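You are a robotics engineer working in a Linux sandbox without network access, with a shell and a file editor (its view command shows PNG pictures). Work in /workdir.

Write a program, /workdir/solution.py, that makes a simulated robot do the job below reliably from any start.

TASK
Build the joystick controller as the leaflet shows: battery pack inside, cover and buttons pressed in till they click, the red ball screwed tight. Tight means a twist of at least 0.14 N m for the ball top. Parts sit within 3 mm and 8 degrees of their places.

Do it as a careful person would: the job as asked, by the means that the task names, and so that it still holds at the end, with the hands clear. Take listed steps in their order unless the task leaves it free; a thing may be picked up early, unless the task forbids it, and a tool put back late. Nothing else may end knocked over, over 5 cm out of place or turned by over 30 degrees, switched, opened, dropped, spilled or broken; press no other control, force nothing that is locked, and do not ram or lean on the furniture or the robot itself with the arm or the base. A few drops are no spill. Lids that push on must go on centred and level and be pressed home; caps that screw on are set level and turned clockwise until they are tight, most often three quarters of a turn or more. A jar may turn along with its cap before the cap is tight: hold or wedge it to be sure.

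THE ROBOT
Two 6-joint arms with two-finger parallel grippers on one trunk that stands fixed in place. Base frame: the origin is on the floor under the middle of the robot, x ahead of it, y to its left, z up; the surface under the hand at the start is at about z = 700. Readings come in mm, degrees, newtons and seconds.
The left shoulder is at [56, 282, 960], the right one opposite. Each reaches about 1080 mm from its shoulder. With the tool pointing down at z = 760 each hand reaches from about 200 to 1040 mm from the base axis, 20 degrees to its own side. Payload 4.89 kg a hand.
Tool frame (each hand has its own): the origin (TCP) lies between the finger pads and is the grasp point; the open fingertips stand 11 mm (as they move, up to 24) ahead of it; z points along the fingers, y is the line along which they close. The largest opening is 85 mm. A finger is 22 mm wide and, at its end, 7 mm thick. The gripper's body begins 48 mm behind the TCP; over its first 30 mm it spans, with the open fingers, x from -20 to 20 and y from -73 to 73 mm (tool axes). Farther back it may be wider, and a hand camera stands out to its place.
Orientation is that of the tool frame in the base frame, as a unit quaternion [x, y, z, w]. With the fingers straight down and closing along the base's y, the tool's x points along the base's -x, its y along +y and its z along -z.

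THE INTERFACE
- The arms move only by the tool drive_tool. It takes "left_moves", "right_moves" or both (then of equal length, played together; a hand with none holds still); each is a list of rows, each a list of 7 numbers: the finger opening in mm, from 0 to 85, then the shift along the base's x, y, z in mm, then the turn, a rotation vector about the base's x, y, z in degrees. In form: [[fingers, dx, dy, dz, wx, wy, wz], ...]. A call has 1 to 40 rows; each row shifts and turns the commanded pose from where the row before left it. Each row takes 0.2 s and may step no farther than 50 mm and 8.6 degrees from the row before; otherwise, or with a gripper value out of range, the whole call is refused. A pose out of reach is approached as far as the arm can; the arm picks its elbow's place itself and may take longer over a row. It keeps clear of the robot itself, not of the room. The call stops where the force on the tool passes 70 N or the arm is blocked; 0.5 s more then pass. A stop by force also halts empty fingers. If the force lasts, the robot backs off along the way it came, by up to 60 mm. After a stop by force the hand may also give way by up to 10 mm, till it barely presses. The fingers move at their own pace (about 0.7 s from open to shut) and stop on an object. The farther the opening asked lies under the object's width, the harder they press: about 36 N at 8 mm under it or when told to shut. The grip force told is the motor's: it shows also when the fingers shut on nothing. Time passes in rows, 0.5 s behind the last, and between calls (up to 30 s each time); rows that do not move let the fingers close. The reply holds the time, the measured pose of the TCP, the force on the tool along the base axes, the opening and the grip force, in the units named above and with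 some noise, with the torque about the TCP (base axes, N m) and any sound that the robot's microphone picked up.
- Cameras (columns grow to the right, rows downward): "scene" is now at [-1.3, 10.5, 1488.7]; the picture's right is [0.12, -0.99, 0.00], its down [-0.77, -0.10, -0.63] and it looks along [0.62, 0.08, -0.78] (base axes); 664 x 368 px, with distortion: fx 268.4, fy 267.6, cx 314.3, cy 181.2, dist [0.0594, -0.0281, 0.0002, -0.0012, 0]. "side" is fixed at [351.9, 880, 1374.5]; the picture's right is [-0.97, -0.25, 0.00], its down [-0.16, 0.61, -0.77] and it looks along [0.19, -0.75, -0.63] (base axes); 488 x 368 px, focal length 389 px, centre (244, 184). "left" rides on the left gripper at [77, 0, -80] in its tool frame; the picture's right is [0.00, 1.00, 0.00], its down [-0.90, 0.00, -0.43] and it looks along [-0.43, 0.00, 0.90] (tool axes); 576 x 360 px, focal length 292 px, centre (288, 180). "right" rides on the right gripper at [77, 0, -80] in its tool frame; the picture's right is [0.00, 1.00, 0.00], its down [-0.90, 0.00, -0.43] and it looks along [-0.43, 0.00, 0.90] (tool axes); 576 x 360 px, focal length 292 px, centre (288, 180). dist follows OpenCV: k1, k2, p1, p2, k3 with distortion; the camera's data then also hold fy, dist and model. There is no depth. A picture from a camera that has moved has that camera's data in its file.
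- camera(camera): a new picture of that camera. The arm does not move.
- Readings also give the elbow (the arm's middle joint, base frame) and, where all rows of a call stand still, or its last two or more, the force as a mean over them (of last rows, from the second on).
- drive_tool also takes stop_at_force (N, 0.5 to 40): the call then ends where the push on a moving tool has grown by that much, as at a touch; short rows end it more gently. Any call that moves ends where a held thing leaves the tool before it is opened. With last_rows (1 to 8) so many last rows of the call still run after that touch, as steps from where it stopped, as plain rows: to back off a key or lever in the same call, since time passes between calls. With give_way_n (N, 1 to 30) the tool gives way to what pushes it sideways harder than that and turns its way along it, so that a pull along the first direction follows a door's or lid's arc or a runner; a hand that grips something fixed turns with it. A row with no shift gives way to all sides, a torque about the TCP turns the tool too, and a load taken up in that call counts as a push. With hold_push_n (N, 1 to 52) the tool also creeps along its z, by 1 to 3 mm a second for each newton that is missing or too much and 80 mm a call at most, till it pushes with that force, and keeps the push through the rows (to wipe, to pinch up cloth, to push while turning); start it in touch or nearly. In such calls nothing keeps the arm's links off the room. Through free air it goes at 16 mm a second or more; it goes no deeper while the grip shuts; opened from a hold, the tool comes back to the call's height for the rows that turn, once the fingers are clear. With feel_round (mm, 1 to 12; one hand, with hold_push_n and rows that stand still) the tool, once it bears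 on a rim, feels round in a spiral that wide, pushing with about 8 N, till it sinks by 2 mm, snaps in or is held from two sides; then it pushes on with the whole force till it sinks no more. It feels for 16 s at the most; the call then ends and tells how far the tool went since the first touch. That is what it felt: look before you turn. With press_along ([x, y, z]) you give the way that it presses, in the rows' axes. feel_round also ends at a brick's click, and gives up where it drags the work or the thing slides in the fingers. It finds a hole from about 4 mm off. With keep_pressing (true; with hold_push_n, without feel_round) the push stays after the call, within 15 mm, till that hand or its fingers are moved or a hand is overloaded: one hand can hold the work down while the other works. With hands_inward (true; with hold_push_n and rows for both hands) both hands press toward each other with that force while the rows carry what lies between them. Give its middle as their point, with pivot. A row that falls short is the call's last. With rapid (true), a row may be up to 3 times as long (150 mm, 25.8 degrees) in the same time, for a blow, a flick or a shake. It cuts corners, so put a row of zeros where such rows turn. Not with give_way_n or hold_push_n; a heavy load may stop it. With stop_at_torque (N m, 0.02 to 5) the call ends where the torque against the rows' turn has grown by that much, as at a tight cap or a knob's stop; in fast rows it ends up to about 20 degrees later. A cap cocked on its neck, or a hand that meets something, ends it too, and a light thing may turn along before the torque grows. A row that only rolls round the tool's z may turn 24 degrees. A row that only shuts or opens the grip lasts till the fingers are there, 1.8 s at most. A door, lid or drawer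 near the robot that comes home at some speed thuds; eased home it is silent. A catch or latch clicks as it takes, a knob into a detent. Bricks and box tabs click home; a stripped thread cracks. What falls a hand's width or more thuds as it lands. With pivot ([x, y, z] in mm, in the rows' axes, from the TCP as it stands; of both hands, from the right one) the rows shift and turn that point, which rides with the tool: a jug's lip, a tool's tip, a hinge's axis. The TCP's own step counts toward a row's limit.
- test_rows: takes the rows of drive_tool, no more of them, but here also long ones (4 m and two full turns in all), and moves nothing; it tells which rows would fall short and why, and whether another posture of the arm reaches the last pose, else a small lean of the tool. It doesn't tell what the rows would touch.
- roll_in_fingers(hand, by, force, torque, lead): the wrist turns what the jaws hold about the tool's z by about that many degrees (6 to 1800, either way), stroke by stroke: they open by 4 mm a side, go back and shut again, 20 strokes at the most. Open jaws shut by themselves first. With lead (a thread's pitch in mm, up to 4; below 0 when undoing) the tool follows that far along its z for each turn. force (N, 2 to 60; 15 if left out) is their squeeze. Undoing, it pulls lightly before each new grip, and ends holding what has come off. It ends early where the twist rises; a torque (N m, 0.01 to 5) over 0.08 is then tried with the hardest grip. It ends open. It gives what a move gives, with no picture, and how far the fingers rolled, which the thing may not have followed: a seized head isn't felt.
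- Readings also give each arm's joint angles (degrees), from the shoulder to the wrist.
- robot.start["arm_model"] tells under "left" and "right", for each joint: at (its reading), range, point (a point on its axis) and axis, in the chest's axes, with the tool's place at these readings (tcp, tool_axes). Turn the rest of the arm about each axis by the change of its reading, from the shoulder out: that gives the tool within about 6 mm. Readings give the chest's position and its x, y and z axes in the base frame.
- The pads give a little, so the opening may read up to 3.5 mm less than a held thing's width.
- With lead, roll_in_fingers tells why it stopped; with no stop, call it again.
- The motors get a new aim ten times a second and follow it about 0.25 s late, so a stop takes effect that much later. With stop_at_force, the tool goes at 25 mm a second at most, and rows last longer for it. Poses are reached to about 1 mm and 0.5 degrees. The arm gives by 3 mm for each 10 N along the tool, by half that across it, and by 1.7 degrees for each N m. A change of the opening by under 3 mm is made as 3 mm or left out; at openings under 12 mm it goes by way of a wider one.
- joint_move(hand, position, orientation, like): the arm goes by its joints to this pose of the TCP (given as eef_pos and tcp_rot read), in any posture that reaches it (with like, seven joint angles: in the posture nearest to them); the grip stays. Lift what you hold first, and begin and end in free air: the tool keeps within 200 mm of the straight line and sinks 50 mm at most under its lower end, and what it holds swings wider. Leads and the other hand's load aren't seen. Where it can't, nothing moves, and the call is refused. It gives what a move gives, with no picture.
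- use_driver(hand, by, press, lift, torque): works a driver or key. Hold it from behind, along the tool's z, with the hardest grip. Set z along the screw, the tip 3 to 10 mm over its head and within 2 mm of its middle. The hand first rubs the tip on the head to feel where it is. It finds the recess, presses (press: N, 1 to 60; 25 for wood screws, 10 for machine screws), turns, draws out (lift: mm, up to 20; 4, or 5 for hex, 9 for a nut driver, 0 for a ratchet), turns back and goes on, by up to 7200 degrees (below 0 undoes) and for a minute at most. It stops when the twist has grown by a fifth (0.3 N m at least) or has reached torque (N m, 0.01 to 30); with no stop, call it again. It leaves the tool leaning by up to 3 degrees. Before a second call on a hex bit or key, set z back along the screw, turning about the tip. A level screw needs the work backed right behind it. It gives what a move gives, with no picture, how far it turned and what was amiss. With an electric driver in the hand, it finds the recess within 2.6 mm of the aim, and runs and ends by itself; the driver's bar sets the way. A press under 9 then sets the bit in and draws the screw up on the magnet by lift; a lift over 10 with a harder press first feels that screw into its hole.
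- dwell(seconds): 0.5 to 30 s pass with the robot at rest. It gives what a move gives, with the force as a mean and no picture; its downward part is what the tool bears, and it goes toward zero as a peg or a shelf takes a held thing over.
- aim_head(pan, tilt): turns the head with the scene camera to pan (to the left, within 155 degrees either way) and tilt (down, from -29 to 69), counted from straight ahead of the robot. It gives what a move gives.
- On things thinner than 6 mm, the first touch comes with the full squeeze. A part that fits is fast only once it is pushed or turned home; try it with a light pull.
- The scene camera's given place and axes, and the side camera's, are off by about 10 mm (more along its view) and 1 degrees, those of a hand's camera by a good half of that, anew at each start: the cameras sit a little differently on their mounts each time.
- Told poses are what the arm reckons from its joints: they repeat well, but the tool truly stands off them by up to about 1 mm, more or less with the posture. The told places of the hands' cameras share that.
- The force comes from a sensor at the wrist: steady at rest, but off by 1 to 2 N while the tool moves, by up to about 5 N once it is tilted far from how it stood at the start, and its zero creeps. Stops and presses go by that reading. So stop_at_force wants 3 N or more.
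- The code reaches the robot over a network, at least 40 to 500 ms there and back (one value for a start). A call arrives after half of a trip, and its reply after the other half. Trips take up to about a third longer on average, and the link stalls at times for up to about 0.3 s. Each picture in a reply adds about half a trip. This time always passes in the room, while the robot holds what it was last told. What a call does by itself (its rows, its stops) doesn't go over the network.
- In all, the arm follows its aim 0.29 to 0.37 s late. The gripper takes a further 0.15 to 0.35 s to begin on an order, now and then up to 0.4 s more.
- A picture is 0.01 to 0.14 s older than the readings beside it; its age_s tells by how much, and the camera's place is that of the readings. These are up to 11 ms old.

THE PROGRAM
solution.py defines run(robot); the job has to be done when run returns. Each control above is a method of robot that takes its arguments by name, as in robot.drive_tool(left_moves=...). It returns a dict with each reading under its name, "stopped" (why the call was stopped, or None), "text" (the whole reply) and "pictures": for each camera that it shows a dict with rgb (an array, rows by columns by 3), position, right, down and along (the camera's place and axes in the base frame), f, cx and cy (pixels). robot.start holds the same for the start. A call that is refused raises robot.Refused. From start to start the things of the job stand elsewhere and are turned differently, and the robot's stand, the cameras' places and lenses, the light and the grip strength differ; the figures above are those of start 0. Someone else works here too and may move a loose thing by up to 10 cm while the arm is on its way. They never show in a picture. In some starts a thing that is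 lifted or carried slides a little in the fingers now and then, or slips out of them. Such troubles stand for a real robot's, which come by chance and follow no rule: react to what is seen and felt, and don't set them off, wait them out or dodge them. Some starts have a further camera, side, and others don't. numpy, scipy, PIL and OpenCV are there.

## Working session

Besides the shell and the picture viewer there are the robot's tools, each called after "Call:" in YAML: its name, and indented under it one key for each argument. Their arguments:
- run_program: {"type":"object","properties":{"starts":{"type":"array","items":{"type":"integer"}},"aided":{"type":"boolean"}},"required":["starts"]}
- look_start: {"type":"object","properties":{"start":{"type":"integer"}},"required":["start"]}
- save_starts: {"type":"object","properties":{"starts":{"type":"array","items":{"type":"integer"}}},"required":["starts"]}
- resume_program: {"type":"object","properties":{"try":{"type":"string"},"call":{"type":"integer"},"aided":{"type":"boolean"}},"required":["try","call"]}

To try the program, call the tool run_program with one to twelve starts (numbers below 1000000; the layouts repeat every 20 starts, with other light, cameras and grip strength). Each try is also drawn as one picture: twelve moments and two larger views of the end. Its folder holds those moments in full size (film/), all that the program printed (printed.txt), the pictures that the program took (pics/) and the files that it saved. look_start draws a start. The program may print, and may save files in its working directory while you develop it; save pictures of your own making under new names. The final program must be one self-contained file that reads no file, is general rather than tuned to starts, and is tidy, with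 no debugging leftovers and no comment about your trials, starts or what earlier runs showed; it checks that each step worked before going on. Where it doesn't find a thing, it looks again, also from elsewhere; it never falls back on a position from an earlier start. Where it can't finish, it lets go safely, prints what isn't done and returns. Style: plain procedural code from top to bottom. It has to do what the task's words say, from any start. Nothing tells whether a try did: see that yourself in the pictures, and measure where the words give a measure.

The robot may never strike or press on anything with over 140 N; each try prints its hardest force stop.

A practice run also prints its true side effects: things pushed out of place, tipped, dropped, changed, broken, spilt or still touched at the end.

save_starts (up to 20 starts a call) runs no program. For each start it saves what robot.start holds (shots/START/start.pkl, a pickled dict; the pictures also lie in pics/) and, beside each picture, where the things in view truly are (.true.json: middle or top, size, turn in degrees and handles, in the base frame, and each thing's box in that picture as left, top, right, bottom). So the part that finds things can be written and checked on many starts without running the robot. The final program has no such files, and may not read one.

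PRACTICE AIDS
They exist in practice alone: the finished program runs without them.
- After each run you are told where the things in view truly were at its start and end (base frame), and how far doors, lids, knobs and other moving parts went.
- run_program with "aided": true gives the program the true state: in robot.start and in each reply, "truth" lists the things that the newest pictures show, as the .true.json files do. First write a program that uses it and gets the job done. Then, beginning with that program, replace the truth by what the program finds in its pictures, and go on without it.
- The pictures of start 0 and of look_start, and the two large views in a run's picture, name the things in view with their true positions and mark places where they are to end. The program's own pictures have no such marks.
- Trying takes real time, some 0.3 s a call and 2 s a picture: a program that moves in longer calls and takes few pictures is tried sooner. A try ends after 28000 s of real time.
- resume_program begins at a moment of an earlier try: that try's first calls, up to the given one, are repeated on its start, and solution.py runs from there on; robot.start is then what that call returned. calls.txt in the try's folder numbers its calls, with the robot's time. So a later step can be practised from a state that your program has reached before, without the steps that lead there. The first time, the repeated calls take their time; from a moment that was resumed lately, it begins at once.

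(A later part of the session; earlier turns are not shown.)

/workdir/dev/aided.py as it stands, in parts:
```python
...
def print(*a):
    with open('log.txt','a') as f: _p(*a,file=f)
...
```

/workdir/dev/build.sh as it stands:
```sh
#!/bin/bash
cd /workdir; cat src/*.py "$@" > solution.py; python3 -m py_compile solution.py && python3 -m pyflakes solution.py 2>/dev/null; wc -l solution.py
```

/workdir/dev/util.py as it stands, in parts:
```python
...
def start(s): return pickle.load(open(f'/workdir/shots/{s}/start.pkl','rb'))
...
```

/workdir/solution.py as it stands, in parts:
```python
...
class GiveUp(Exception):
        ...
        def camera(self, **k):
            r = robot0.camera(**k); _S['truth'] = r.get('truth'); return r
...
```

View /workdir/runs/038_start15/film.png

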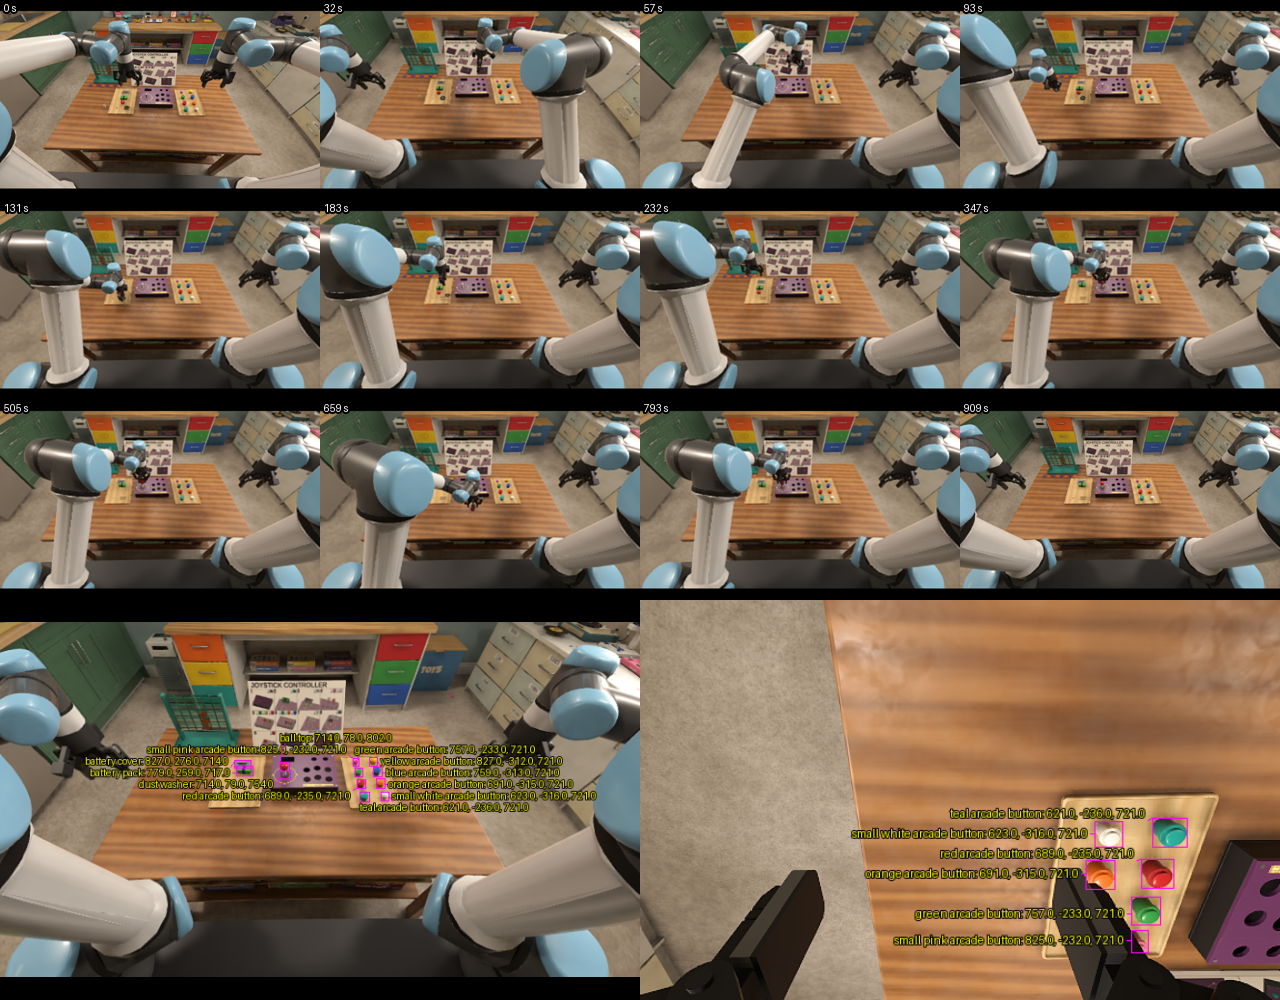

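```bash
cd /workdir && dev/build.sh && python3 dev/unused.py; cp solution.py final_039.py; rm -rf src_039; cp -r src src_039; grep -n "open(\|pickle\|truth\|import " solution.py; grep -n "#" solution.py | cut -c1-170
```

```text
1505 solution.py
unused top: ['run']
2:import cv2
3:import numpy as np
4:from scipy.spatial.transform import Rotation
583:def in_the_open(case, point):
667:        elif not in_the_open(case, on_plane(view, seed, floor + half_height)):
1267:    if in_the_open(work["case"], middle_of(name, frame)) and abs(askew) < 25:
1344:            and not in_the_open(work["case"], middle_of(name, frame)):
13:SHARED_MIDDLE = np.array([620.0, 0.0])  # the middle and half width of the table that both hands reach
24:# How well a part's shape and colour have to suit a picture, on a scale up to about 1.
29:# The peak twists (N m) at which a last stroke on the ball ends; the lower ones serve a grip that slips.
32:# The case's frame lies in the middle of its panel: x away from the player, y to the left.
46:# A solid is ("box", middle, half sizes), ("drum", middle, (radius, bore, half height))
47:# or ("ball", middle, (radius, 0, height of the middle over its flat foot)).
51:# The parts in the leaflet's order. A part's frame lies in the middle of its foot, z up; the fingers close along y.
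52:#   solids, height  its shape
53:#   rests           the turns about y at which it can lie
54:#   period          the turn about z after which it looks the same (0: any turn)
55:#   colour          the ranges of its hue, its saturation and its brightness against the table
56:#   clear           the share of its edges that a good picture shows
57:#   hand            the hand that fits it
58:#   grip            the width between the fingers, the height gripped and the height of the fingertips
59:#   fallen_grip     the same for a part that has fallen over, where it differs
60:#   swing           the turn from one rest to the next when it is turned over, where it isn't the farthest
61:#   seat            its foot's place in the case's frame
62:#   entry           its foot's height over the panel where it meets the case
63:#   sink, within    how far the hand leads it in from there, and the depth that shows that it has gone in
64:#   ending          what fastens it
113:# ---------------------------------------------------------------- poses and pictures
215:# ---------------------------------------------------------------- solids and their edges
333:# ---------------------------------------------------------------- seeing the case
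468:# ---------------------------------------------------------------- seeing the parts
708:# ---------------------------------------------------------------- moving and looking
709:# An arm is a dict: the robot, the hand's name, its last reply, what it was last told, what is known of its
710:# camera, its load (the held part's name, width and pose in the tool frame) and the work, which both arms share.
917:# ---------------------------------------------------------------- finding a part
993:# ---------------------------------------------------------------- taking and carrying a part
1278:# ---------------------------------------------------------------- fitting a part
1325:        # Its hole may face sideways, out of sight. Taken to lie on its side, it gets turned over.
```

Call:
run_program:
  starts: [60,61,62,63,64,65,66,67,68,69,70,71]

```text
start 60: the program ran to its end; ended at 905 s after 446 calls; force stops 0; side effects: none; picture: runs/039_start60/film.png
truly, at the start (base frame, mm): battery pack middle [640.0, 375.0, 717.0], turned -90.0 degrees; lever sleeve middle [462.0, 518.0, 716.0], turned -29.0 degrees; dust washer middle [535.0, 335.0, 714.0], turned -90.0 degrees; red arcade button middle [585.0, -153.0, 721.0], turned -175.0 degrees; yellow arcade button middle [727.0, -221.0, 721.0], turned -175.0 degrees; green arcade button middle [652.0, -147.0, 721.0], turned -175.0 degrees; blue arcade button middle [659.0, -227.0, 721.0], turned -175.0 degrees; orange arcade button middle [591.0, -233.0, 721.0], turned -175.0 degrees; teal arcade button middle [517.0, -159.0, 721.0], turned -175.0 degrees; small white arcade button middle [524.0, -238.0, 721.0], turned -175.0 degrees; small pink arcade button middle [720.0, -142.0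, 721.0], turned -175.0 degrees; battery cover middle [720.0, 375.0, 714.0], turned -90.0 degrees; ball top middle [587.0, 375.0, 721.0], turned -180.0 degrees; button tray middle [622.0, -190.0, 706.0], turned -85.0 degrees; joystick controller case middle [640.0, 100.0, 748.0], turned -90.0 degrees; lever parts tray middle [625.0, 375.0, 708.0], turned -90.0 degrees
truly, at the end (base frame, mm): battery pack middle [707.0, 170.0, 735.0], turned -90.0 degrees; lever sleeve middle [614.0, 178.0, 769.0], turned -29.0 degrees; dust washer middle [614.0, 178.0, 754.0], turned -90.0 degrees; red arcade button middle [642.0, 88.0, 747.0], turned -170.0 degrees; yellow arcade button middle [652.0, 44.0, 747.0], turned -169.0 degrees; green arcade button middle [642.0, 0.0, 747.0], turned -171.0 degrees; blue arcade button middle [588.0, 88.0, 747.0], turned -172.0 degrees; orange arcade button middle [598.0, 44.0, 747.0], turned -171.0 degrees; teal arcade button middle [588.0, 0.0, 747.0], turned -172.0 degrees; small white arcade button middle [708.0, 55.0, 747.0], turned -171.0 degrees; small pink arcade button middle [708.0, 5.0, 747.0], turned -171.0 degrees; battery cover middle [708.0, 170.0, 758.0], turned -90.0 degrees; ball top middle [615.0, 178.0, 802.0], turned 122.0 degrees; lever parts tray middle [625.0, 375.0, 708.0], turned -90.0 degrees; game chip middle [810.0, 530.0, 703.0], turned 90.0 degrees; game chip middle [810.0, 490.0, 703.0], turned 90.0 degrees
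The controller is built.

start 61: the program ran to its end; ended at 938 s after 470 calls; force stops 0; side effects: none; picture: runs/039_start61/film.png
truly, at the start (base frame, mm): battery pack middle [690.0, 275.0, 717.0], turned -90.0 degrees; lever sleeve middle [498.0, 428.0, 716.0], turned -140.0 degrees; dust washer middle [585.0, 235.0, 714.0], turned -90.0 degrees; red arcade button middle [648.0, -240.0, 721.0], turned 176.0 degrees; yellow arcade button middle [778.0, -330.0, 721.0], turned 176.0 degrees; green arcade button middle [716.0, -245.0, 721.0], turned 176.0 degrees; blue arcade button middle [710.0, -325.0, 721.0], turned 176.0 degrees; orange arcade button middle [642.0, -320.0, 721.0], turned 176.0 degrees; teal arcade button middle [580.0, -235.0, 721.0], turned 176.0 degrees; small white arcade button middle [574.0, -315.0, 721.0], turned 176.0 degrees; small pink arcade button middle [783.0, -250.0, 721.0], turned 176.0 degrees; battery cover middle [770.0, 275.0, 714.0], turned -90.0 degrees; ball top middle [637.0, 275.0, 721.0], turned -180.0 degrees; button tray middle [679.0, -282.0, 706.0], turned -94.0 degrees; lever parts tray middle [675.0, 275.0, 708.0], turned -90.0 degrees; joystick controller case middle [690.0, 0.0, 748.0], turned -90.0 degrees
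truly, at the end (base frame, mm): battery pack middle [758.0, 70.0, 735.0], turned -90.0 degrees; lever sleeve middle [666.0, 78.0, 769.0], turned -136.0 degrees; dust washer middle [666.0, 78.0, 754.0], turned -91.0 degrees; red arcade button middle [692.0, -12.0, 747.0], turned 172.0 degrees; yellow arcade button middle [702.0, -56.0, 747.0], turned 173.0 degrees; green arcade button middle [692.0, -100.0, 747.0], turned 171.0 degrees; blue arcade button middle [638.0, -12.0, 747.0], turned 173.0 degrees; orange arcade button middle [648.0, -56.0, 747.0], turned 176.0 degrees; teal arcade button middle [638.0, -100.0, 747.0], turned 173.0 degrees; small white arcade button middle [758.0, -45.0, 747.0], turned 173.0 degrees; small pink arcade button middle [758.0, -95.0, 747.0], turned 172.0 degrees; battery cover middle [758.0, 70.0, 758.0], turned -90.0 degrees; ball top middle [665.0, 78.0, 802.0], turned 123.0 degrees; button tray middle [679.0, -282.0, 706.0], turned -94.0 degrees; lever parts tray middle [675.0, 275.0, 708.0], turned -90.0 degrees
The controller is built.

start 62: the program ran to its end; ended at 889 s after 459 calls; force stops 0; side effects: none; picture: runs/039_start62/film.png
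truly, at the start (base frame, mm): battery pack middle [640.0, 235.0, 717.0], turned -92.0 degrees; lever sleeve middle [537.0, 279.0, 721.0], turned -92.0 degrees; dust washer middle [534.0, 199.0, 714.0], turned -92.0 degrees; red arcade button middle [599.0, -304.0, 721.0], turned 177.0 degrees; yellow arcade button middle [731.0, -392.0, 721.0], turned 177.0 degrees; green arcade button middle [667.0, -308.0, 721.0], turned 177.0 degrees; blue arcade button middle [663.0, -388.0, 721.0], turned 177.0 degrees; orange arcade button middle [595.0, -384.0, 721.0], turned 177.0 degrees; teal arcade button middle [532.0, -300.0, 721.0], turned 177.0 degrees; small white arcade button middle [527.0, -380.0, 721.0], turned 177.0 degrees; small pink arcade button middle [735.0, -312.0, 721.0], turned 177.0 degrees; battery cover middle [720.0, 232.0, 714.0], turned -92.0 degrees; ball top middle [588.0, 237.0, 721.0], turned 178.0 degrees; joystick controller case middle [640.0, -50.0, 748.0], turned -90.0 degrees; button tray middle [631.0, -346.0, 706.0], turned -93.0 degrees; lever parts tray middle [625.0, 236.0, 708.0], turned -92.0 degrees
truly, at the end (base frame, mm): battery pack middle [708.0, 20.0, 735.0], turned -89.0 degrees; lever sleeve middle [615.0, 29.0, 769.0], turned -93.0 degrees; dust washer middle [615.0, 29.0, 754.0], turned -93.0 degrees; red arcade button middle [642.0, -62.0, 747.0], turned 176.0 degrees; yellow arcade button middle [652.0, -106.0, 747.0], turned 172.0 degrees; green arcade button middle [642.0, -150.0, 747.0], turned 174.0 degrees; blue arcade button middle [588.0, -62.0, 747.0], turned 175.0 degrees; orange arcade button middle [598.0, -106.0, 747.0], turned 175.0 degrees; teal arcade button middle [588.0, -150.0, 747.0],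 turned 170.0 degrees; small white arcade button middle [708.0, -95.0, 747.0], turned 171.0 degrees; small pink arcade button middle [708.0, -145.0, 747.0], turned 175.0 degrees; battery cover middle [708.0, 20.0, 758.0], turned -90.0 degrees; ball top middle [615.0, 28.0, 802.0], turned 114.0 degrees; button tray middle [631.0, -346.0, 706.0], turned -93.0 degrees; lever parts tray middle [625.0, 236.0, 708.0], turned -92.0 degrees; game chip middle [810.0, 500.0, 703.0], turned 90.0 degrees
The controller is built.

start 63: the program ran to its end; ended at 964 s after 460 calls; force stops 0; side effects: none; picture: runs/039_start63/film.png
truly, at the start (base frame, mm): battery pack middle [590.0, 175.0, 717.0], turned -90.0 degrees; lever sleeve middle [457.0, 305.0, 716.0], turned 143.0 degrees; dust washer middle [485.0, 135.0, 714.0], turned -90.0 degrees; red arcade button middle [541.0, -335.0, 721.0], turned -180.0 degrees; yellow arcade button middle [677.0, -415.0, 721.0], turned -180.0 degrees; green arcade button middle [609.0, -335.0, 721.0], turned -180.0 degrees; blue arcade button middle [609.0, -415.0, 721.0], turned -180.0 degrees; orange arcade button middle [541.0, -415.0, 721.0], turned -180.0 degrees; teal arcade button middle [473.0, -335.0, 721.0], turned -180.0 degrees; small white arcade button middle [473.0, -415.0, 721.0], turned -180.0 degrees; small pink arcade button middle [677.0, -335.0, 721.0], turned -180.0 degrees; battery cover middle [670.0, 175.0, 714.0], turned -90.0 degrees; ball top middle [537.0, 175.0, 721.0], turned -180.0 degrees; button tray middle [575.0, -375.0, 706.0], turned -90.0 degrees; lever parts tray middle [575.0, 175.0, 708.0], turned -90.0 degrees; joystick controller leaflet middle [852.0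, -50.0, 833.0], turned -92.0 degrees
truly, at the end (base frame, mm): battery pack middle [658.0, -29.0, 735.0], turned -89.0 degrees; lever sleeve middle [564.0, -22.0, 769.0], turned 139.0 degrees; dust washer middle [564.0, -22.0, 754.0], turned -90.0 degrees; red arcade button middle [592.0, -111.0, 747.0], turned -180.0 degrees; yellow arcade button middle [602.0, -155.0, 747.0], turned -180.0 degrees; green arcade button middle [592.0, -199.0, 747.0], turned -180.0 degrees; blue arcade button middle [538.0, -111.0, 747.0], turned -180.0 degrees; orange arcade button middle [548.0, -155.0, 747.0], turned 180.0 degrees; teal arcade button middle [538.0, -199.0, 747.0], turned 180.0 degrees; small white arcade button middle [658.0, -144.0, 747.0], turned 180.0 degrees; small pink arcade button middle [658.0, -194.0, 747.0], turned 179.0 degrees; battery cover middle [657.0, -29.0, 758.0], turned -90.0 degrees; ball top middle [564.0, -21.0, 802.0], turned 123.0 degrees; button tray middle [575.0, -375.0, 706.0], turned -90.0 degrees; game chip middle [760.0, 530.0, 703.0], turned 90.0 degrees; game chip middle [760.0, 490.0, 703.0], turned 90.0 degrees
The controller is built.

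start 64: the program ran to its end; ended at 932 s after 462 calls; force stops 0; side effects: none; picture: runs/039_start64/film.png
truly, at the start (base frame, mm): battery pack middle [690.0, 325.0, 717.0], turned -90.0 degrees; lever sleeve middle [585.0, 365.0, 721.0], turned -90.0 degrees; dust washer middle [585.0, 285.0, 714.0], turned -90.0 degrees; red arcade button middle [642.0, -232.0, 721.0], turned -177.0 degrees; yellow arcade button middle [782.0, -304.0, 721.0], turned -177.0 degrees; green arcade button middle [710.0, -228.0, 721.0], turned -177.0 degrees; blue arcade button middle [714.0, -308.0, 721.0], turned -177.0 degrees; orange arcade button middle [646.0, -312.0, 721.0], turned -177.0 degrees; teal arcade button middle [574.0, -236.0, 721.0], turned -177.0 degrees; small white arcade button middle [578.0, -316.0, 721.0], turned -177.0 degrees; small pink arcade button middle [778.0, -225.0, 721.0], turned -177.0 degrees; battery cover middle [770.0, 325.0, 714.0], turned -90.0 degrees; ball top middle [637.0, 325.0, 721.0], turned -180.0 degrees; lever parts tray middle [675.0, 325.0, 708.0], turned -90.0 degrees; joystick controller case middle [690.0, 50.0, 748.0], turned -90.0 degrees; game chip middle [860.0, 400.0, 703.0], turned 90.0 degrees
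truly, at the end (base frame, mm): battery pack middle [757.0, 120.0, 735.0], turned -90.0 degrees; lever sleeve middle [664.0, 128.0, 769.0], turned -90.0 degrees; dust washer middle [664.0, 128.0, 754.0], turned -90.0 degrees; red arcade button middle [692.0, 38.0, 747.0], turned -175.0 degrees; yellow arcade button middle [702.0, -6.0, 747.0], turned -175.0 degrees; green arcade button middle [692.0, -50.0, 747.0], turned -176.0 degrees; blue arcade button middle [638.0, 38.0, 747.0], turned -176.0 degrees; orange arcade button middle [648.0, -6.0, 747.0], turned -177.0 degrees; teal arcade button middle [638.0, -50.0, 747.0], turned -177.0 degrees; small white arcade button middle [758.0, 5.0, 747.0], turned -175.0 degrees; small pink arcade button middle [758.0, -45.0, 747.0], turned -175.0 degrees; battery cover middle [757.0, 120.0, 758.0], turned -90.0 degrees; ball top middle [664.0, 128.0, 802.0], turned 124.0 degrees; lever parts tray middle [675.0, 325.0, 708.0], turned -90.0 degrees; button tray middle [678.0, -270.0, 706.0], turned -87.0 degrees
The controller is built.

start 65: the program ran to its end; ended at 887 s after 453 calls; force stops 0; side effects: none; picture: runs/039_start65/film.png
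truly, at the start (base frame, mm): battery pack middle [590.0, 275.0, 717.0], turned -90.0 degrees; lever sleeve middle [485.0, 315.0, 721.0], turned -90.0 degrees; dust washer middle [485.0, 235.0, 714.0], turned -90.0 degrees; red arcade button middle [541.0, -235.0, 721.0], turned -180.0 degrees; yellow arcade button middle [677.0, -315.0, 721.0], turned -180.0 degrees; green arcade button middle [609.0, -235.0, 721.0], turned 180.0 degrees; blue arcade button middle [609.0, -315.0, 721.0], turned 180.0 degrees; orange arcade button middle [541.0, -315.0, 721.0], turned -180.0 degrees; teal arcade button middle [473.0, -235.0, 721.0], turned -180.0 degrees; small white arcade button middle [473.0, -315.0, 721.0], turned 180.0 degrees; small pink arcade button middle [677.0, -235.0, 721.0], turned 180.0 degrees; battery cover middle [670.0, 275.0, 714.0], turned -90.0 degrees; ball top middle [537.0, 275.0, 721.0], turned -180.0 degrees; button tray middle [575.0, -275.0, 706.0], turned -90.0 degrees; lever parts tray middle [575.0, 275.0, 708.0], turned -90.0 degrees; joystick controller case middle [590.0, 0.0, 748.0], turned -90.0 degrees
truly, at the end (base frame, mm): battery pack middle [659.0, 70.0, 735.0], turned -90.0 degrees; lever sleeve middle [565.0, 79.0, 769.0], turned -90.0 degrees; dust washer middle [565.0, 79.0, 754.0], turned -90.0 degrees; red arcade button middle [592.0, -12.0, 747.0], turned -180.0 degrees; yellow arcade button middle [602.0, -56.0, 747.0], turned -180.0 degrees; green arcade button middle [592.0, -100.0, 747.0], turned 172.0 degrees; blue arcade button middle [538.0, -12.0, 747.0], turned -179.0 degrees; orange arcade button middle [548.0, -56.0, 747.0], turned -180.0 degrees; teal arcade button middle [538.0, -100.0, 747.0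], turned -180.0 degrees; small white arcade button middle [658.0, -45.0, 747.0], turned 180.0 degrees; small pink arcade button middle [658.0, -95.0, 747.0], turned 180.0 degrees; battery cover middle [658.0, 70.0, 758.0], turned -90.0 degrees; ball top middle [565.0, 78.0, 802.0], turned 123.0 degrees; lever parts tray middle [575.0, 275.0, 708.0], turned -90.0 degrees; button tray middle [575.0, -275.0, 706.0], turned -90.0 degrees; game chip middle [760.0, 510.0, 703.0], turned 90.0 degrees
The controller is built.

start 66: the program ran to its end; ended at 896 s after 466 calls; force stops 0; side effects: none; picture: runs/039_start66/film.png
truly, at the start (base frame, mm): battery pack middle [740.0, 325.0, 717.0], turned -90.0 degrees; lever sleeve middle [611.0, 450.0, 716.0], turned 2.0 degrees; dust washer middle [635.0, 285.0, 714.0], turned -90.0 degrees; red arcade button middle [699.0, -188.0, 721.0], turned 176.0 degrees; yellow arcade button middle [829.0, -278.0, 721.0], turned 176.0 degrees; green arcade button middle [767.0, -193.0, 721.0], turned 176.0 degrees; blue arcade button middle [761.0, -273.0, 721.0], turned 176.0 degrees; orange arcade button middle [694.0, -268.0, 721.0], turned 176.0 degrees; teal arcade button middle [632.0, -183.0, 721.0], turned 176.0 degrees; small white arcade button middle [626.0, -263.0, 721.0], turned 176.0 degrees; small pink arcade button middle [835.0, -198.0, 721.0], turned 176.0 degrees; battery cover middle [820.0, 325.0, 714.0], turned -90.0 degrees; ball top middle [687.0, 325.0, 721.0], turned -180.0 degrees; button tray middle [730.0, -230.0, 706.0], turned -94.0 degrees; lever parts tray middle [725.0, 325.0, 708.0], turned -90.0 degrees; joystick controller case middle [740.0, 50.0, 748.0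], turned -90.0 degrees
truly, at the end (base frame, mm): battery pack middle [807.0, 120.0, 735.0], turned -90.0 degrees; lever sleeve middle [715.0, 128.0, 769.0], turned 3.0 degrees; dust washer middle [715.0, 128.0, 754.0], turned -90.0 degrees; red arcade button middle [742.0, 39.0, 747.0], turned 172.0 degrees; yellow arcade button middle [752.0, -5.0, 747.0], turned 171.0 degrees; green arcade button middle [742.0, -49.0, 747.0], turned 173.0 degrees; blue arcade button middle [688.0, 39.0, 747.0], turned 172.0 degrees; orange arcade button middle [698.0, -5.0, 747.0], turned 171.0 degrees; teal arcade button middle [688.0, -49.0, 747.0], turned 173.0 degrees; small white arcade button middle [808.0, 6.0, 747.0], turned 172.0 degrees; small pink arcade button middle [808.0, -44.0, 747.0], turned 171.0 degrees; battery cover middle [808.0, 121.0, 758.0], turned -90.0 degrees; ball top middle [715.0, 129.0, 802.0], turned 123.0 degrees; lever parts tray middle [725.0, 325.0, 708.0], turned -90.0 degrees
The controller is built.

start 67: the program ran to its end; ended at 908 s after 453 calls; force stops 0; side effects: none; picture: runs/039_start67/film.png
truly, at the start (base frame, mm): battery pack middle [640.0, 375.0, 717.0], turned -90.0 degrees; lever sleeve middle [535.0, 415.0, 721.0], turned -90.0 degrees; dust washer middle [535.0, 335.0, 714.0], turned -90.0 degrees; red arcade button middle [591.0, -135.0, 721.0], turned -180.0 degrees; yellow arcade button middle [727.0, -215.0, 721.0], turned -180.0 degrees; green arcade button middle [659.0, -135.0, 721.0], turned 180.0 degrees; blue arcade button middle [659.0, -215.0, 721.0], turned 180.0 degrees; orange arcade button middle [591.0, -215.0, 721.0], turned -180.0 degrees; teal arcade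 button middle [523.0, -135.0, 721.0], turned -180.0 degrees; small white arcade button middle [523.0, -215.0, 721.0], turned 180.0 degrees; small pink arcade button middle [727.0, -135.0, 721.0], turned 180.0 degrees; battery cover middle [720.0, 375.0, 714.0], turned -90.0 degrees; ball top middle [587.0, 375.0, 721.0], turned -180.0 degrees; lever parts tray middle [625.0, 375.0, 708.0], turned -90.0 degrees; button tray middle [625.0, -175.0, 706.0], turned -90.0 degrees; joystick controller case middle [640.0, 100.0, 748.0], turned -90.0 degrees
truly, at the end (base frame, mm): battery pack middle [708.0, 169.0, 735.0], turned -90.0 degrees; lever sleeve middle [615.0, 178.0, 769.0], turned -89.0 degrees; dust washer middle [615.0, 178.0, 754.0], turned -90.0 degrees; red arcade button middle [642.0, 88.0, 747.0], turned 180.0 degrees; yellow arcade button middle [652.0, 44.0, 747.0], turned 180.0 degrees; green arcade button middle [642.0, 0.0, 747.0], turned -180.0 degrees; blue arcade button middle [588.0, 88.0, 747.0], turned -180.0 degrees; orange arcade button middle [598.0, 44.0, 747.0], turned 180.0 degrees; teal arcade button middle [588.0, 0.0, 747.0], turned -171.0 degrees; small white arcade button middle [708.0, 55.0, 747.0], turned -180.0 degrees; small pink arcade button middle [708.0, 5.0, 747.0], turned 171.0 degrees; battery cover middle [708.0, 170.0, 758.0], turned -90.0 degrees; ball top middle [615.0, 178.0, 802.0], turned 123.0 degrees; lever parts tray middle [625.0, 375.0, 708.0], turned -90.0 degrees; game chip middle [810.0, 530.0, 703.0], turned 90.0 degrees; game chip middle [810.0, 490.0, 703.0], turned 90.0 degrees
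The controller is built.

start 68: the program ran to its end; ended at 936 s after 460 calls; force stops 0; side effects: none; picture: runs/039_start68/film.png
truly, at the start (base frame, mm): battery pack middle [690.0, 225.0, 717.0], turned -90.0 degrees; lever sleeve middle [585.0, 265.0, 721.0], turned -90.0 degrees; dust washer middle [585.0, 185.0, 714.0], turned -90.0 degrees; red arcade button middle [632.0, -337.0, 721.0], turned -174.0 degrees; yellow arcade button middle [776.0, -402.0, 721.0], turned -174.0 degrees; green arcade button middle [700.0, -330.0, 721.0], turned -174.0 degrees; blue arcade button middle [709.0, -409.0, 721.0], turned -174.0 degrees; orange arcade button middle [641.0, -417.0, 721.0], turned -174.0 degrees; teal arcade button middle [565.0, -344.0, 721.0], turned -174.0 degrees; small white arcade button middle [573.0, -424.0, 721.0], turned -174.0 degrees; small pink arcade button middle [768.0, -323.0, 721.0], turned -174.0 degrees; battery cover middle [770.0, 225.0, 714.0], turned -90.0 degrees; ball top middle [637.0, 225.0, 721.0], turned -180.0 degrees; button tray middle [670.0, -373.0, 706.0], turned -84.0 degrees; lever parts tray middle [675.0, 225.0, 708.0], turned -90.0 degrees; joystick controller case middle [690.0, -50.0, 748.0], turned -90.0 degrees
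truly, at the end (base frame, mm): battery pack middle [757.0, 20.0, 735.0], turned -89.0 degrees; lever sleeve middle [665.0, 28.0, 769.0], turned -90.0 degrees; dust washer middle [665.0, 28.0, 754.0], turned -90.0 degrees; red arcade button middle [692.0, -62.0, 747.0], turned -171.0 degrees; yellow arcade button middle [702.0, -106.0, 747.0], turned -170.0 degrees; green arcade button middle [692.0, -150.0, 747.0], turned -169.0 degrees; blue arcade button middle [638.0, -62.0, 747.0], turned -171.0 degrees; orange arcade button middle [648.0, -106.0, 747.0], turned -171.0 degrees; teal arcade button middle [638.0, -150.0, 747.0], turned -170.0 degrees; small white arcade button middle [758.0, -95.0, 747.0], turned -169.0 degrees; small pink arcade button middle [758.0, -145.0, 747.0], turned -170.0 degrees; battery cover middle [758.0, 20.0, 758.0], turned -90.0 degrees; ball top middle [665.0, 28.0, 802.0], turned 122.0 degrees; button tray middle [670.0, -373.0, 706.0], turned -84.0 degrees
The controller is built.

start 69: the program ran to its end; ended at 1001 s after 453 calls; force stops 0; side effects: none; picture: runs/039_start69/film.png
truly, at the start (base frame, mm): battery pack middle [643.0, 294.0, 717.0], turned -90.0 degrees; lever sleeve middle [538.0, 334.0, 721.0], turned -90.0 degrees; dust washer middle [538.0, 254.0, 714.0], turned -90.0 degrees; red arcade button middle [591.0, -235.0, 721.0], turned -180.0 degrees; yellow arcade button middle [727.0, -315.0, 721.0], turned -180.0 degrees; green arcade button middle [659.0, -235.0, 721.0], turned 180.0 degrees; blue arcade button middle [659.0, -315.0, 721.0], turned 180.0 degrees; orange arcade button middle [591.0, -315.0, 721.0], turned -180.0 degrees; teal arcade button middle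 [523.0, -235.0, 721.0], turned -180.0 degrees; small white arcade button middle [523.0, -315.0, 721.0], turned 180.0 degrees; small pink arcade button middle [727.0, -235.0, 721.0], turned 180.0 degrees; battery cover middle [723.0, 294.0, 714.0], turned -90.0 degrees; ball top middle [590.0, 294.0, 721.0], turned 180.0 degrees; button tray middle [625.0, -275.0, 706.0], turned -90.0 degrees; game chip middle [911.0, 450.0, 837.0], turned 91.0 degrees; lever parts tray middle [628.0, 294.0, 708.0], turned -90.0 degrees
truly, at the end (base frame, mm): battery pack middle [707.0, 71.0, 735.0], turned -89.0 degrees; lever sleeve middle [614.0, 79.0, 769.0], turned -89.0 degrees; dust washer middle [615.0, 79.0, 754.0], turned -90.0 degrees; red arcade button middle [642.0, -11.0, 747.0], turned -180.0 degrees; yellow arcade button middle [652.0, -55.0, 747.0], turned -180.0 degrees; green arcade button middle [642.0, -99.0, 747.0], turned 180.0 degrees; blue arcade button middle [588.0, -11.0, 747.0], turned -180.0 degrees; orange arcade button middle [598.0, -55.0, 747.0], turned -180.0 degrees; teal arcade button middle [588.0, -99.0, 747.0], turned 180.0 degrees; small white arcade button middle [708.0, -44.0, 747.0], turned -178.0 degrees; small pink arcade button middle [708.0, -94.0, 747.0], turned 179.0 degrees; battery cover middle [708.0, 71.0, 758.0], turned -90.0 degrees; ball top middle [615.0, 79.0, 802.0], turned 107.0 degrees; lever parts tray middle [628.0, 294.0, 708.0], turned -90.0 degrees; button tray middle [625.0, -275.0, 706.0], turned -90.0 degrees; game chip middle [810.0, 510.0, 703.0], turned 90.0 degrees
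The controller is built.

start 70: the program ran to its end; ended at 941 s after 459 calls; force stops 0; side effects: none; picture: runs/039_start70/film.png
truly, at the start (base frame, mm): battery pack middle [742.0, 307.0, 717.0], turned -91.0 degrees; lever sleeve middle [619.0, 463.0, 716.0], turned 8.0 degrees; dust washer middle [636.0, 270.0, 714.0], turned -91.0 degrees; red arcade button middle [691.0, -185.0, 721.0], turned -180.0 degrees; yellow arcade button middle [827.0, -265.0, 721.0], turned -180.0 degrees; green arcade button middle [759.0, -185.0, 721.0], turned 180.0 degrees; blue arcade button middle [759.0, -265.0, 721.0], turned 180.0 degrees; orange arcade button middle [691.0, -265.0, 721.0], turned -180.0 degrees; teal arcade button middle [623.0, -185.0, 721.0], turned -180.0 degrees; small white arcade button middle [623.0, -265.0, 721.0], turned 180.0 degrees; small pink arcade button middle [827.0, -185.0, 721.0], turned 180.0 degrees; battery cover middle [822.0, 305.0, 714.0], turned -91.0 degrees; ball top middle [689.0, 308.0, 721.0], turned 179.0 degrees; button tray middle [725.0, -225.0, 706.0], turned -90.0 degrees; lever parts tray middle [727.0, 307.0, 708.0], turned -91.0 degrees; joystick controller case middle [740.0, 50.0, 748.0], turned -90.0 degrees
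truly, at the end (base frame, mm): battery pack middle [808.0, 120.0, 735.0], turned -91.0 degrees; lever sleeve middle [716.0, 128.0, 769.0], turned 14.0 degrees; dust washer middle [716.0, 128.0, 754.0], turned -92.0 degrees; red arcade button middle [742.0, 38.0, 747.0], turned 180.0 degrees; yellow arcade button middle [752.0, -6.0, 747.0], turned 180.0 degrees; green arcade button middle [742.0, -50.0, 747.0], turned 180.0 degrees; blue arcade button middle [688.0, 38.0, 747.0], turned -179.0 degrees; orange arcade button middle [698.0, -6.0, 747.0], turned 179.0 degrees; teal arcade button middle [688.0, -50.0, 747.0], turned -180.0 degrees; small white arcade button middle [808.0, 5.0, 747.0], turned -179.0 degrees; small pink arcade button middle [808.0, -45.0, 747.0], turned 179.0 degrees; battery cover middle [808.0, 120.0, 758.0], turned -89.0 degrees; ball top middle [715.0, 128.0, 802.0], turned 96.0 degrees; lever parts tray middle [727.0, 307.0, 708.0], turned -91.0 degrees
The controller is built.

start 71: the program ran to its end; ended at 897 s after 460 calls; force stops 0; side effects: none; picture: runs/039_start71/film.png
truly, at the start (base frame, mm): battery pack middle [640.0, 325.0, 717.0], turned -90.0 degrees; lever sleeve middle [535.0, 365.0, 721.0], turned -90.0 degrees; dust washer middle [535.0, 285.0, 714.0], turned -90.0 degrees; red arcade button middle [590.0, -195.0, 721.0], turned -179.0 degrees; yellow arcade button middle [727.0, -274.0, 721.0], turned -179.0 degrees; green arcade button middle [658.0, -195.0, 721.0], turned -179.0 degrees; blue arcade button middle [659.0, -275.0, 721.0], turned -179.0 degrees; orange arcade button middle [591.0, -275.0, 721.0], turned -179.0 degrees; teal arcade button middle [522.0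, -196.0, 721.0], turned -179.0 degrees; small white arcade button middle [523.0, -276.0, 721.0], turned -179.0 degrees; small pink arcade button middle [726.0, -194.0, 721.0], turned -179.0 degrees; battery cover middle [720.0, 325.0, 714.0], turned -90.0 degrees; ball top middle [587.0, 325.0, 721.0], turned -180.0 degrees; button tray middle [624.0, -235.0, 706.0], turned -89.0 degrees; lever parts tray middle [625.0, 325.0, 708.0], turned -90.0 degrees; joystick controller case middle [640.0, 50.0, 748.0], turned -90.0 degrees
truly, at the end (base frame, mm): battery pack middle [708.0, 121.0, 735.0], turned -90.0 degrees; lever sleeve middle [614.0, 128.0, 769.0], turned -91.0 degrees; dust washer middle [614.0, 128.0, 754.0], turned -90.0 degrees; red arcade button middle [642.0, 39.0, 747.0], turned -179.0 degrees; yellow arcade button middle [652.0, -5.0, 747.0], turned -178.0 degrees; green arcade button middle [642.0, -49.0, 747.0], turned -179.0 degrees; blue arcade button middle [588.0, 38.0, 747.0], turned -180.0 degrees; orange arcade button middle [598.0, -6.0, 747.0], turned -179.0 degrees; teal arcade button middle [588.0, -50.0, 747.0], turned -179.0 degrees; small white arcade button middle [708.0, 6.0, 747.0], turned -178.0 degrees; small pink arcade button middle [708.0, -44.0, 747.0], turned -179.0 degrees; battery cover middle [707.0, 121.0, 758.0], turned -90.0 degrees; ball top middle [614.0, 129.0, 802.0], turned 126.0 degrees; lever parts tray middle [625.0, 325.0, 708.0], turned -90.0 degrees; button tray middle [624.0, -235.0, 706.0], turned -89.0 degrees; game chip middle [810.0, 520.0, 703.0], turned 90.0 degrees
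The controller is built.
```

```bash
cd /workdir; ls runs/039_start70; head -c 1500 runs/039_start70/calls.txt; echo; tail -32 runs/039_start70/calls.txt | cut -c1-260
```

```text
calls.txt
film
film.png
pics
printed.txt
solution.py
1 2.2 s drive_tool
2 4.8 s drive_tool
3 6.1 s drive_tool
4 7.3 s aim_head
5 7.5 s camera
6 11.8 s drive_tool
7 12.9 s dwell
8 13.1 s camera
9 15.1 s drive_tool
10 16.3 s dwell
11 16.5 s camera
12 19.3 s drive_tool
13 20.5 s dwell
14 20.7 s camera
15 23.6 s drive_tool
16 24.8 s dwell
17 25.0 s camera
18 28.1 s drive_tool
19 29.3 s dwell
20 29.5 s camera
21 32.4 s drive_tool
22 33.6 s dwell
23 33.8 s camera
24 38.1 s drive_tool
25 41.5 s drive_tool
26 42.7 s dwell
27 42.9 s camera
28 44.9 s drive_tool
29 46.1 s dwell
30 46.2 s camera
31 49.0 s drive_tool
32 50.2 s dwell
33 50.3 s camera
34 53.3 s drive_tool
35 54.5 s dwell
36 54.6 s camera
37 57.6 s drive_tool
38 58.8 s dwell
39 59.0 s camera
40 61.9 s drive_tool
41 63.1 s dwell
42 63.2 s camera
43 67.1 s drive_tool
44 68.3 s dwell
45 68.5 s camera
46 72.2 s drive_tool
47 73.3 s dwell
48 73.5 s camera
49 75.8 s drive_tool
50 77.4 s drive_tool
51 79.5 s drive_tool
52 80.7 s dwell
53 80.8 s camera
54 82.2 s drive_tool
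55 83.5 s drive_tool
56 84.7 s drive_tool
57 85.9 s dwell
58 86.1 s camera
59 88.1 s drive_tool
60 89.2 s dwell
61 89.4 s camera
62 91.7 s drive_tool
63 93.4 s drive_tool
64 95.4 s drive_tool
65 96.6 s dwell
66 96.8 s camera
67 99.4 s drive_tool
68 100.5 s dwell
69 100.7 s camera
70 102.7 s drive_tool
71 104.2 s drive_tool
72 105.8 s drive_tool
73 108.1 s drive_tool
74 109.3 s dwell
75 109.5 s camera
76 111.9 s drive_tool
77 113.2 s drive_tool
78 114.4 s drive_tool
79 116.7 s drive_tool
80 118.3 s drive_tool
81 119.
428 684.9 s drive_tool
429 686.0 s dwell
430 686.2 s camera
431 689.1 s drive_tool
432 690.5 s drive_tool
433 692.2 s drive_tool
434 693.6 s drive_tool
435 696.3 s drive_tool
436 697.5 s dwell
437 697.6 s camera
438 699.7 s drive_tool
439 700.9 s drive_tool
440 702.2 s drive_tool
441 703.4 s drive_tool
442 704.7 s drive_tool
443 706.3 s drive_tool
444 707.9 s drive_tool
445 762.1 s roll_in_fingers
446 818.4 s roll_in_fingers
447 876.5 s roll_in_fingers
448 917.3 s roll_in_fingers
449 918.3 s drive_tool
450 920.0 s drive_tool
451 921.8 s drive_tool
452 929.0 s drive_tool
453 930.8 s drive_tool
454 932.7 s drive_tool
455 934.3 s drive_tool
456 935.8 s drive_tool
457 937.0 s dwell
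458 937.1 s camera
459 940.5 s drive_tool
```

View /workdir/runs/039_start70/film.png

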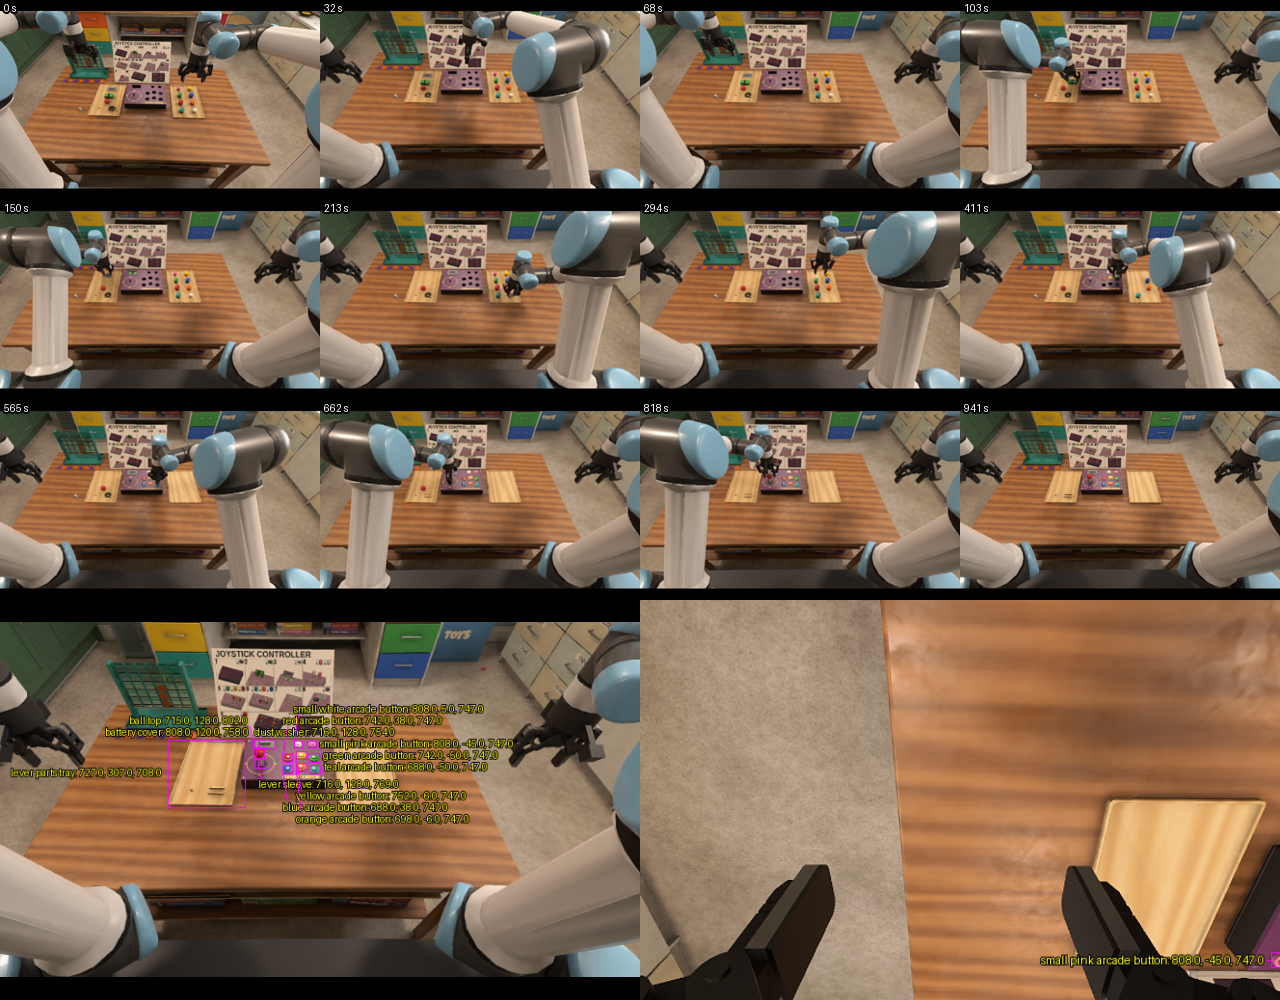

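```bash
cd /workdir && for s in 60 61 62 63 64 65 66 67 68 69 70 71; do echo -n "$s: "; grep -n roll_in runs/039_start$s/calls.txt | awk -F'[: ]' '{printf "%s ", $2} END {printf "| last roll %s", $2}'; echo " total $(wc -l < runs/039_start$s/calls.txt)"; done
cat > dev/exp_twist.py <<'EOF'
import numpy as np
def run(robot):
    def tz(n=3):
        return np.mean([robot.dwell(seconds=1.0)['left_torque'][2] for _ in range(n)])
    def yaw():
        r = robot.camera(camera='left')
        return [t['yaw'] for t in r.get('truth') or [] if 'ball top' in t['name']]
    print('holding after last stroke Tz %.3f' % tz(6), 'grip', robot.start['left_grasp_force'], 'yaw', yaw())
    robot.drive_tool(left_moves=[[50, 0, 0, 0, 0, 0, 0]] * 3)
    zero = tz(6)
    print('open Tz %.3f' % zero, 'yaw', yaw())
    robot.drive_tool(left_moves=[[0, 0, 0, 0, 0, 0, 0]] * 4)
    print('regripped Tz %.3f' % (tz() - zero), 'yaw', yaw())
    for i in range(8):
        r = robot.drive_tool(left_moves=[[0, 0, 0, 0, 0, 0, -1.0]] * 2 + [[0] * 7])
        heard = [l for l in r['text'].splitlines() if 'heard' in l]
        print(2 * (i + 1), 'Tz %.3f' % (tz() - zero), 'yaw', yaw(), *heard)
    robot.drive_tool(left_moves=[[50, 0, 0, 0, 0, 0, 0]] * 3)
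EOF
cp dev/exp_twist.py solution.py
```

```text
60: 432 433 434 435 | last roll 435 total 446
61: 456 457 458 459 | last roll 459 total 470
62: 445 446 447 448 | last roll 448 total 459
63: 446 447 448 449 | last roll 449 total 460
64: 448 449 450 451 | last roll 451 total 462
65: 439 440 441 442 | last roll 442 total 453
66: 452 453 454 455 | last roll 455 total 466
67: 439 440 441 442 | last roll 442 total 453
68: 446 447 448 449 | last roll 449 total 460
69: 439 440 441 442 | last roll 442 total 453
70: 445 446 447 448 | last roll 448 total 459
71: 446 447 448 449 | last roll 449 total 460
```

Call:
resume_program:
  try: "039_start70"
  call: 453
  aided: true

```text
start 70: the program ran to its end; ended at 1019 s after 61 calls; force stops 0; side effects: none; picture: runs/040_start70/film.png
truly, at the start (base frame, mm): battery pack middle [742.0, 307.0, 717.0], turned -91.0 degrees; lever sleeve middle [619.0, 463.0, 716.0], turned 8.0 degrees; dust washer middle [636.0, 270.0, 714.0], turned -91.0 degrees; red arcade button middle [691.0, -185.0, 721.0], turned -180.0 degrees; yellow arcade button middle [827.0, -265.0, 721.0], turned -180.0 degrees; green arcade button middle [759.0, -185.0, 721.0], turned 180.0 degrees; blue arcade button middle [759.0, -265.0, 721.0], turned 180.0 degrees; orange arcade button middle [691.0, -265.0, 721.0], turned -180.0 degrees; teal arcade button middle [623.0, -185.0, 721.0], turned -180.0 degrees; small white arcade button middle [623.0, -265.0, 721.0], turned 180.0 degrees; small pink arcade button middle [827.0, -185.0, 721.0], turned 180.0 degrees; battery cover middle [822.0, 305.0, 714.0], turned -91.0 degrees; ball top middle [689.0, 308.0, 721.0], turned 179.0 degrees; button tray middle [725.0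, -225.0, 706.0], turned -90.0 degrees; lever parts tray middle [727.0, 307.0, 708.0], turned -91.0 degrees; joystick controller case middle [740.0, 50.0, 748.0], turned -90.0 degrees
truly, at the end (base frame, mm): battery pack middle [808.0, 120.0, 735.0], turned -91.0 degrees; lever sleeve middle [716.0, 128.0, 769.0], turned 14.0 degrees; dust washer middle [716.0, 128.0, 754.0], turned -92.0 degrees; red arcade button middle [742.0, 38.0, 747.0], turned 180.0 degrees; yellow arcade button middle [752.0, -6.0, 747.0], turned 180.0 degrees; green arcade button middle [742.0, -50.0, 747.0], turned 180.0 degrees; blue arcade button middle [688.0, 38.0, 747.0], turned -179.0 degrees; orange arcade button middle [698.0, -6.0, 747.0], turned 179.0 degrees; teal arcade button middle [688.0, -50.0, 747.0], turned -180.0 degrees; small white arcade button middle [808.0, 5.0, 747.0], turned -179.0 degrees; small pink arcade button middle [808.0, -45.0, 747.0], turned 179.0 degrees; battery cover middle [808.0, 120.0, 758.0], turned -89.0 degrees; ball top middle [715.0, 128.0, 802.0], turned 91.0 degrees; joystick controller case middle [740.0, 50.0, 748.0], turned -90.0 degrees; lever parts tray middle [727.0, 307.0, 708.0], turned -91.0 degrees; joystick controller leaflet middle [998.0, 89.0, 833.0], turned -90.0 degrees
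holding after last stroke Tz 0.135 grip 32.3 yaw [96.0]
open Tz 0.008 yaw [96.0]
regripped Tz 0.155 yaw [96.0]
2 Tz 0.192 yaw [95.0]
4 Tz 0.145 yaw [94.0]
6 Tz 0.152 yaw [93.0]
8 Tz 0.168 yaw [93.0]
10 Tz 0.082 yaw [92.0]
12 Tz -0.002 yaw [92.0]
14 Tz 0.032 yaw [91.0]
16 Tz 0.062 yaw [91.0]
```

```bash
cd /workdir && cat > dev/exp_twist2.py <<'EOF'
import numpy as np, json
def run(robot):
    log = []
    def yaw():
        r = robot.camera(camera='left')
        y = [t['yaw'] for t in r.get('truth') or [] if 'ball top' in t['name']]
        return y[0] if y else None
    def step(w, opening=0):
        r = robot.drive_tool(left_moves=[[opening, 0, 0, 0, 0, 0, w / 2]] * 2)
        heard = [l for l in r['text'].splitlines() if 'heard' in l]
        if heard: print(heard)
        return r['left_torque'][2]
    robot.drive_tool(left_moves=[[50, 0, 0, 0, 0, 0, 0]] * 3)
    zero = np.mean([robot.dwell(seconds=0.5)['left_torque'][2] for _ in range(8)])
    robot.drive_tool(left_moves=[[50, 0, 0, 0, 0, 0, -5]] * 7)
    robot.drive_tool(left_moves=[[0, 0, 0, 0, 0, 0, 0]] * 4)
    print('start yaw', yaw())
    for way, n in ((1, 12), (-1, 13)):
        for i in range(n):
            t = [step(2.0 * way) - zero for _ in range(4)]
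            y = yaw(); log.append((way, y, t))
            print('undo' if way > 0 else 'tighten', 8 * (i + 1), 'yaw', y, 'Tz mean %.3f sd %.3f' % (np.mean(t), np.std(t)))
    robot.drive_tool(left_moves=[[50, 0, 0, 0, 0, 0, 0]] * 3)
    json.dump(log, open('twist.json', 'w'))
EOF
cp dev/exp_twist2.py solution.py
```

```text
(no output)
```

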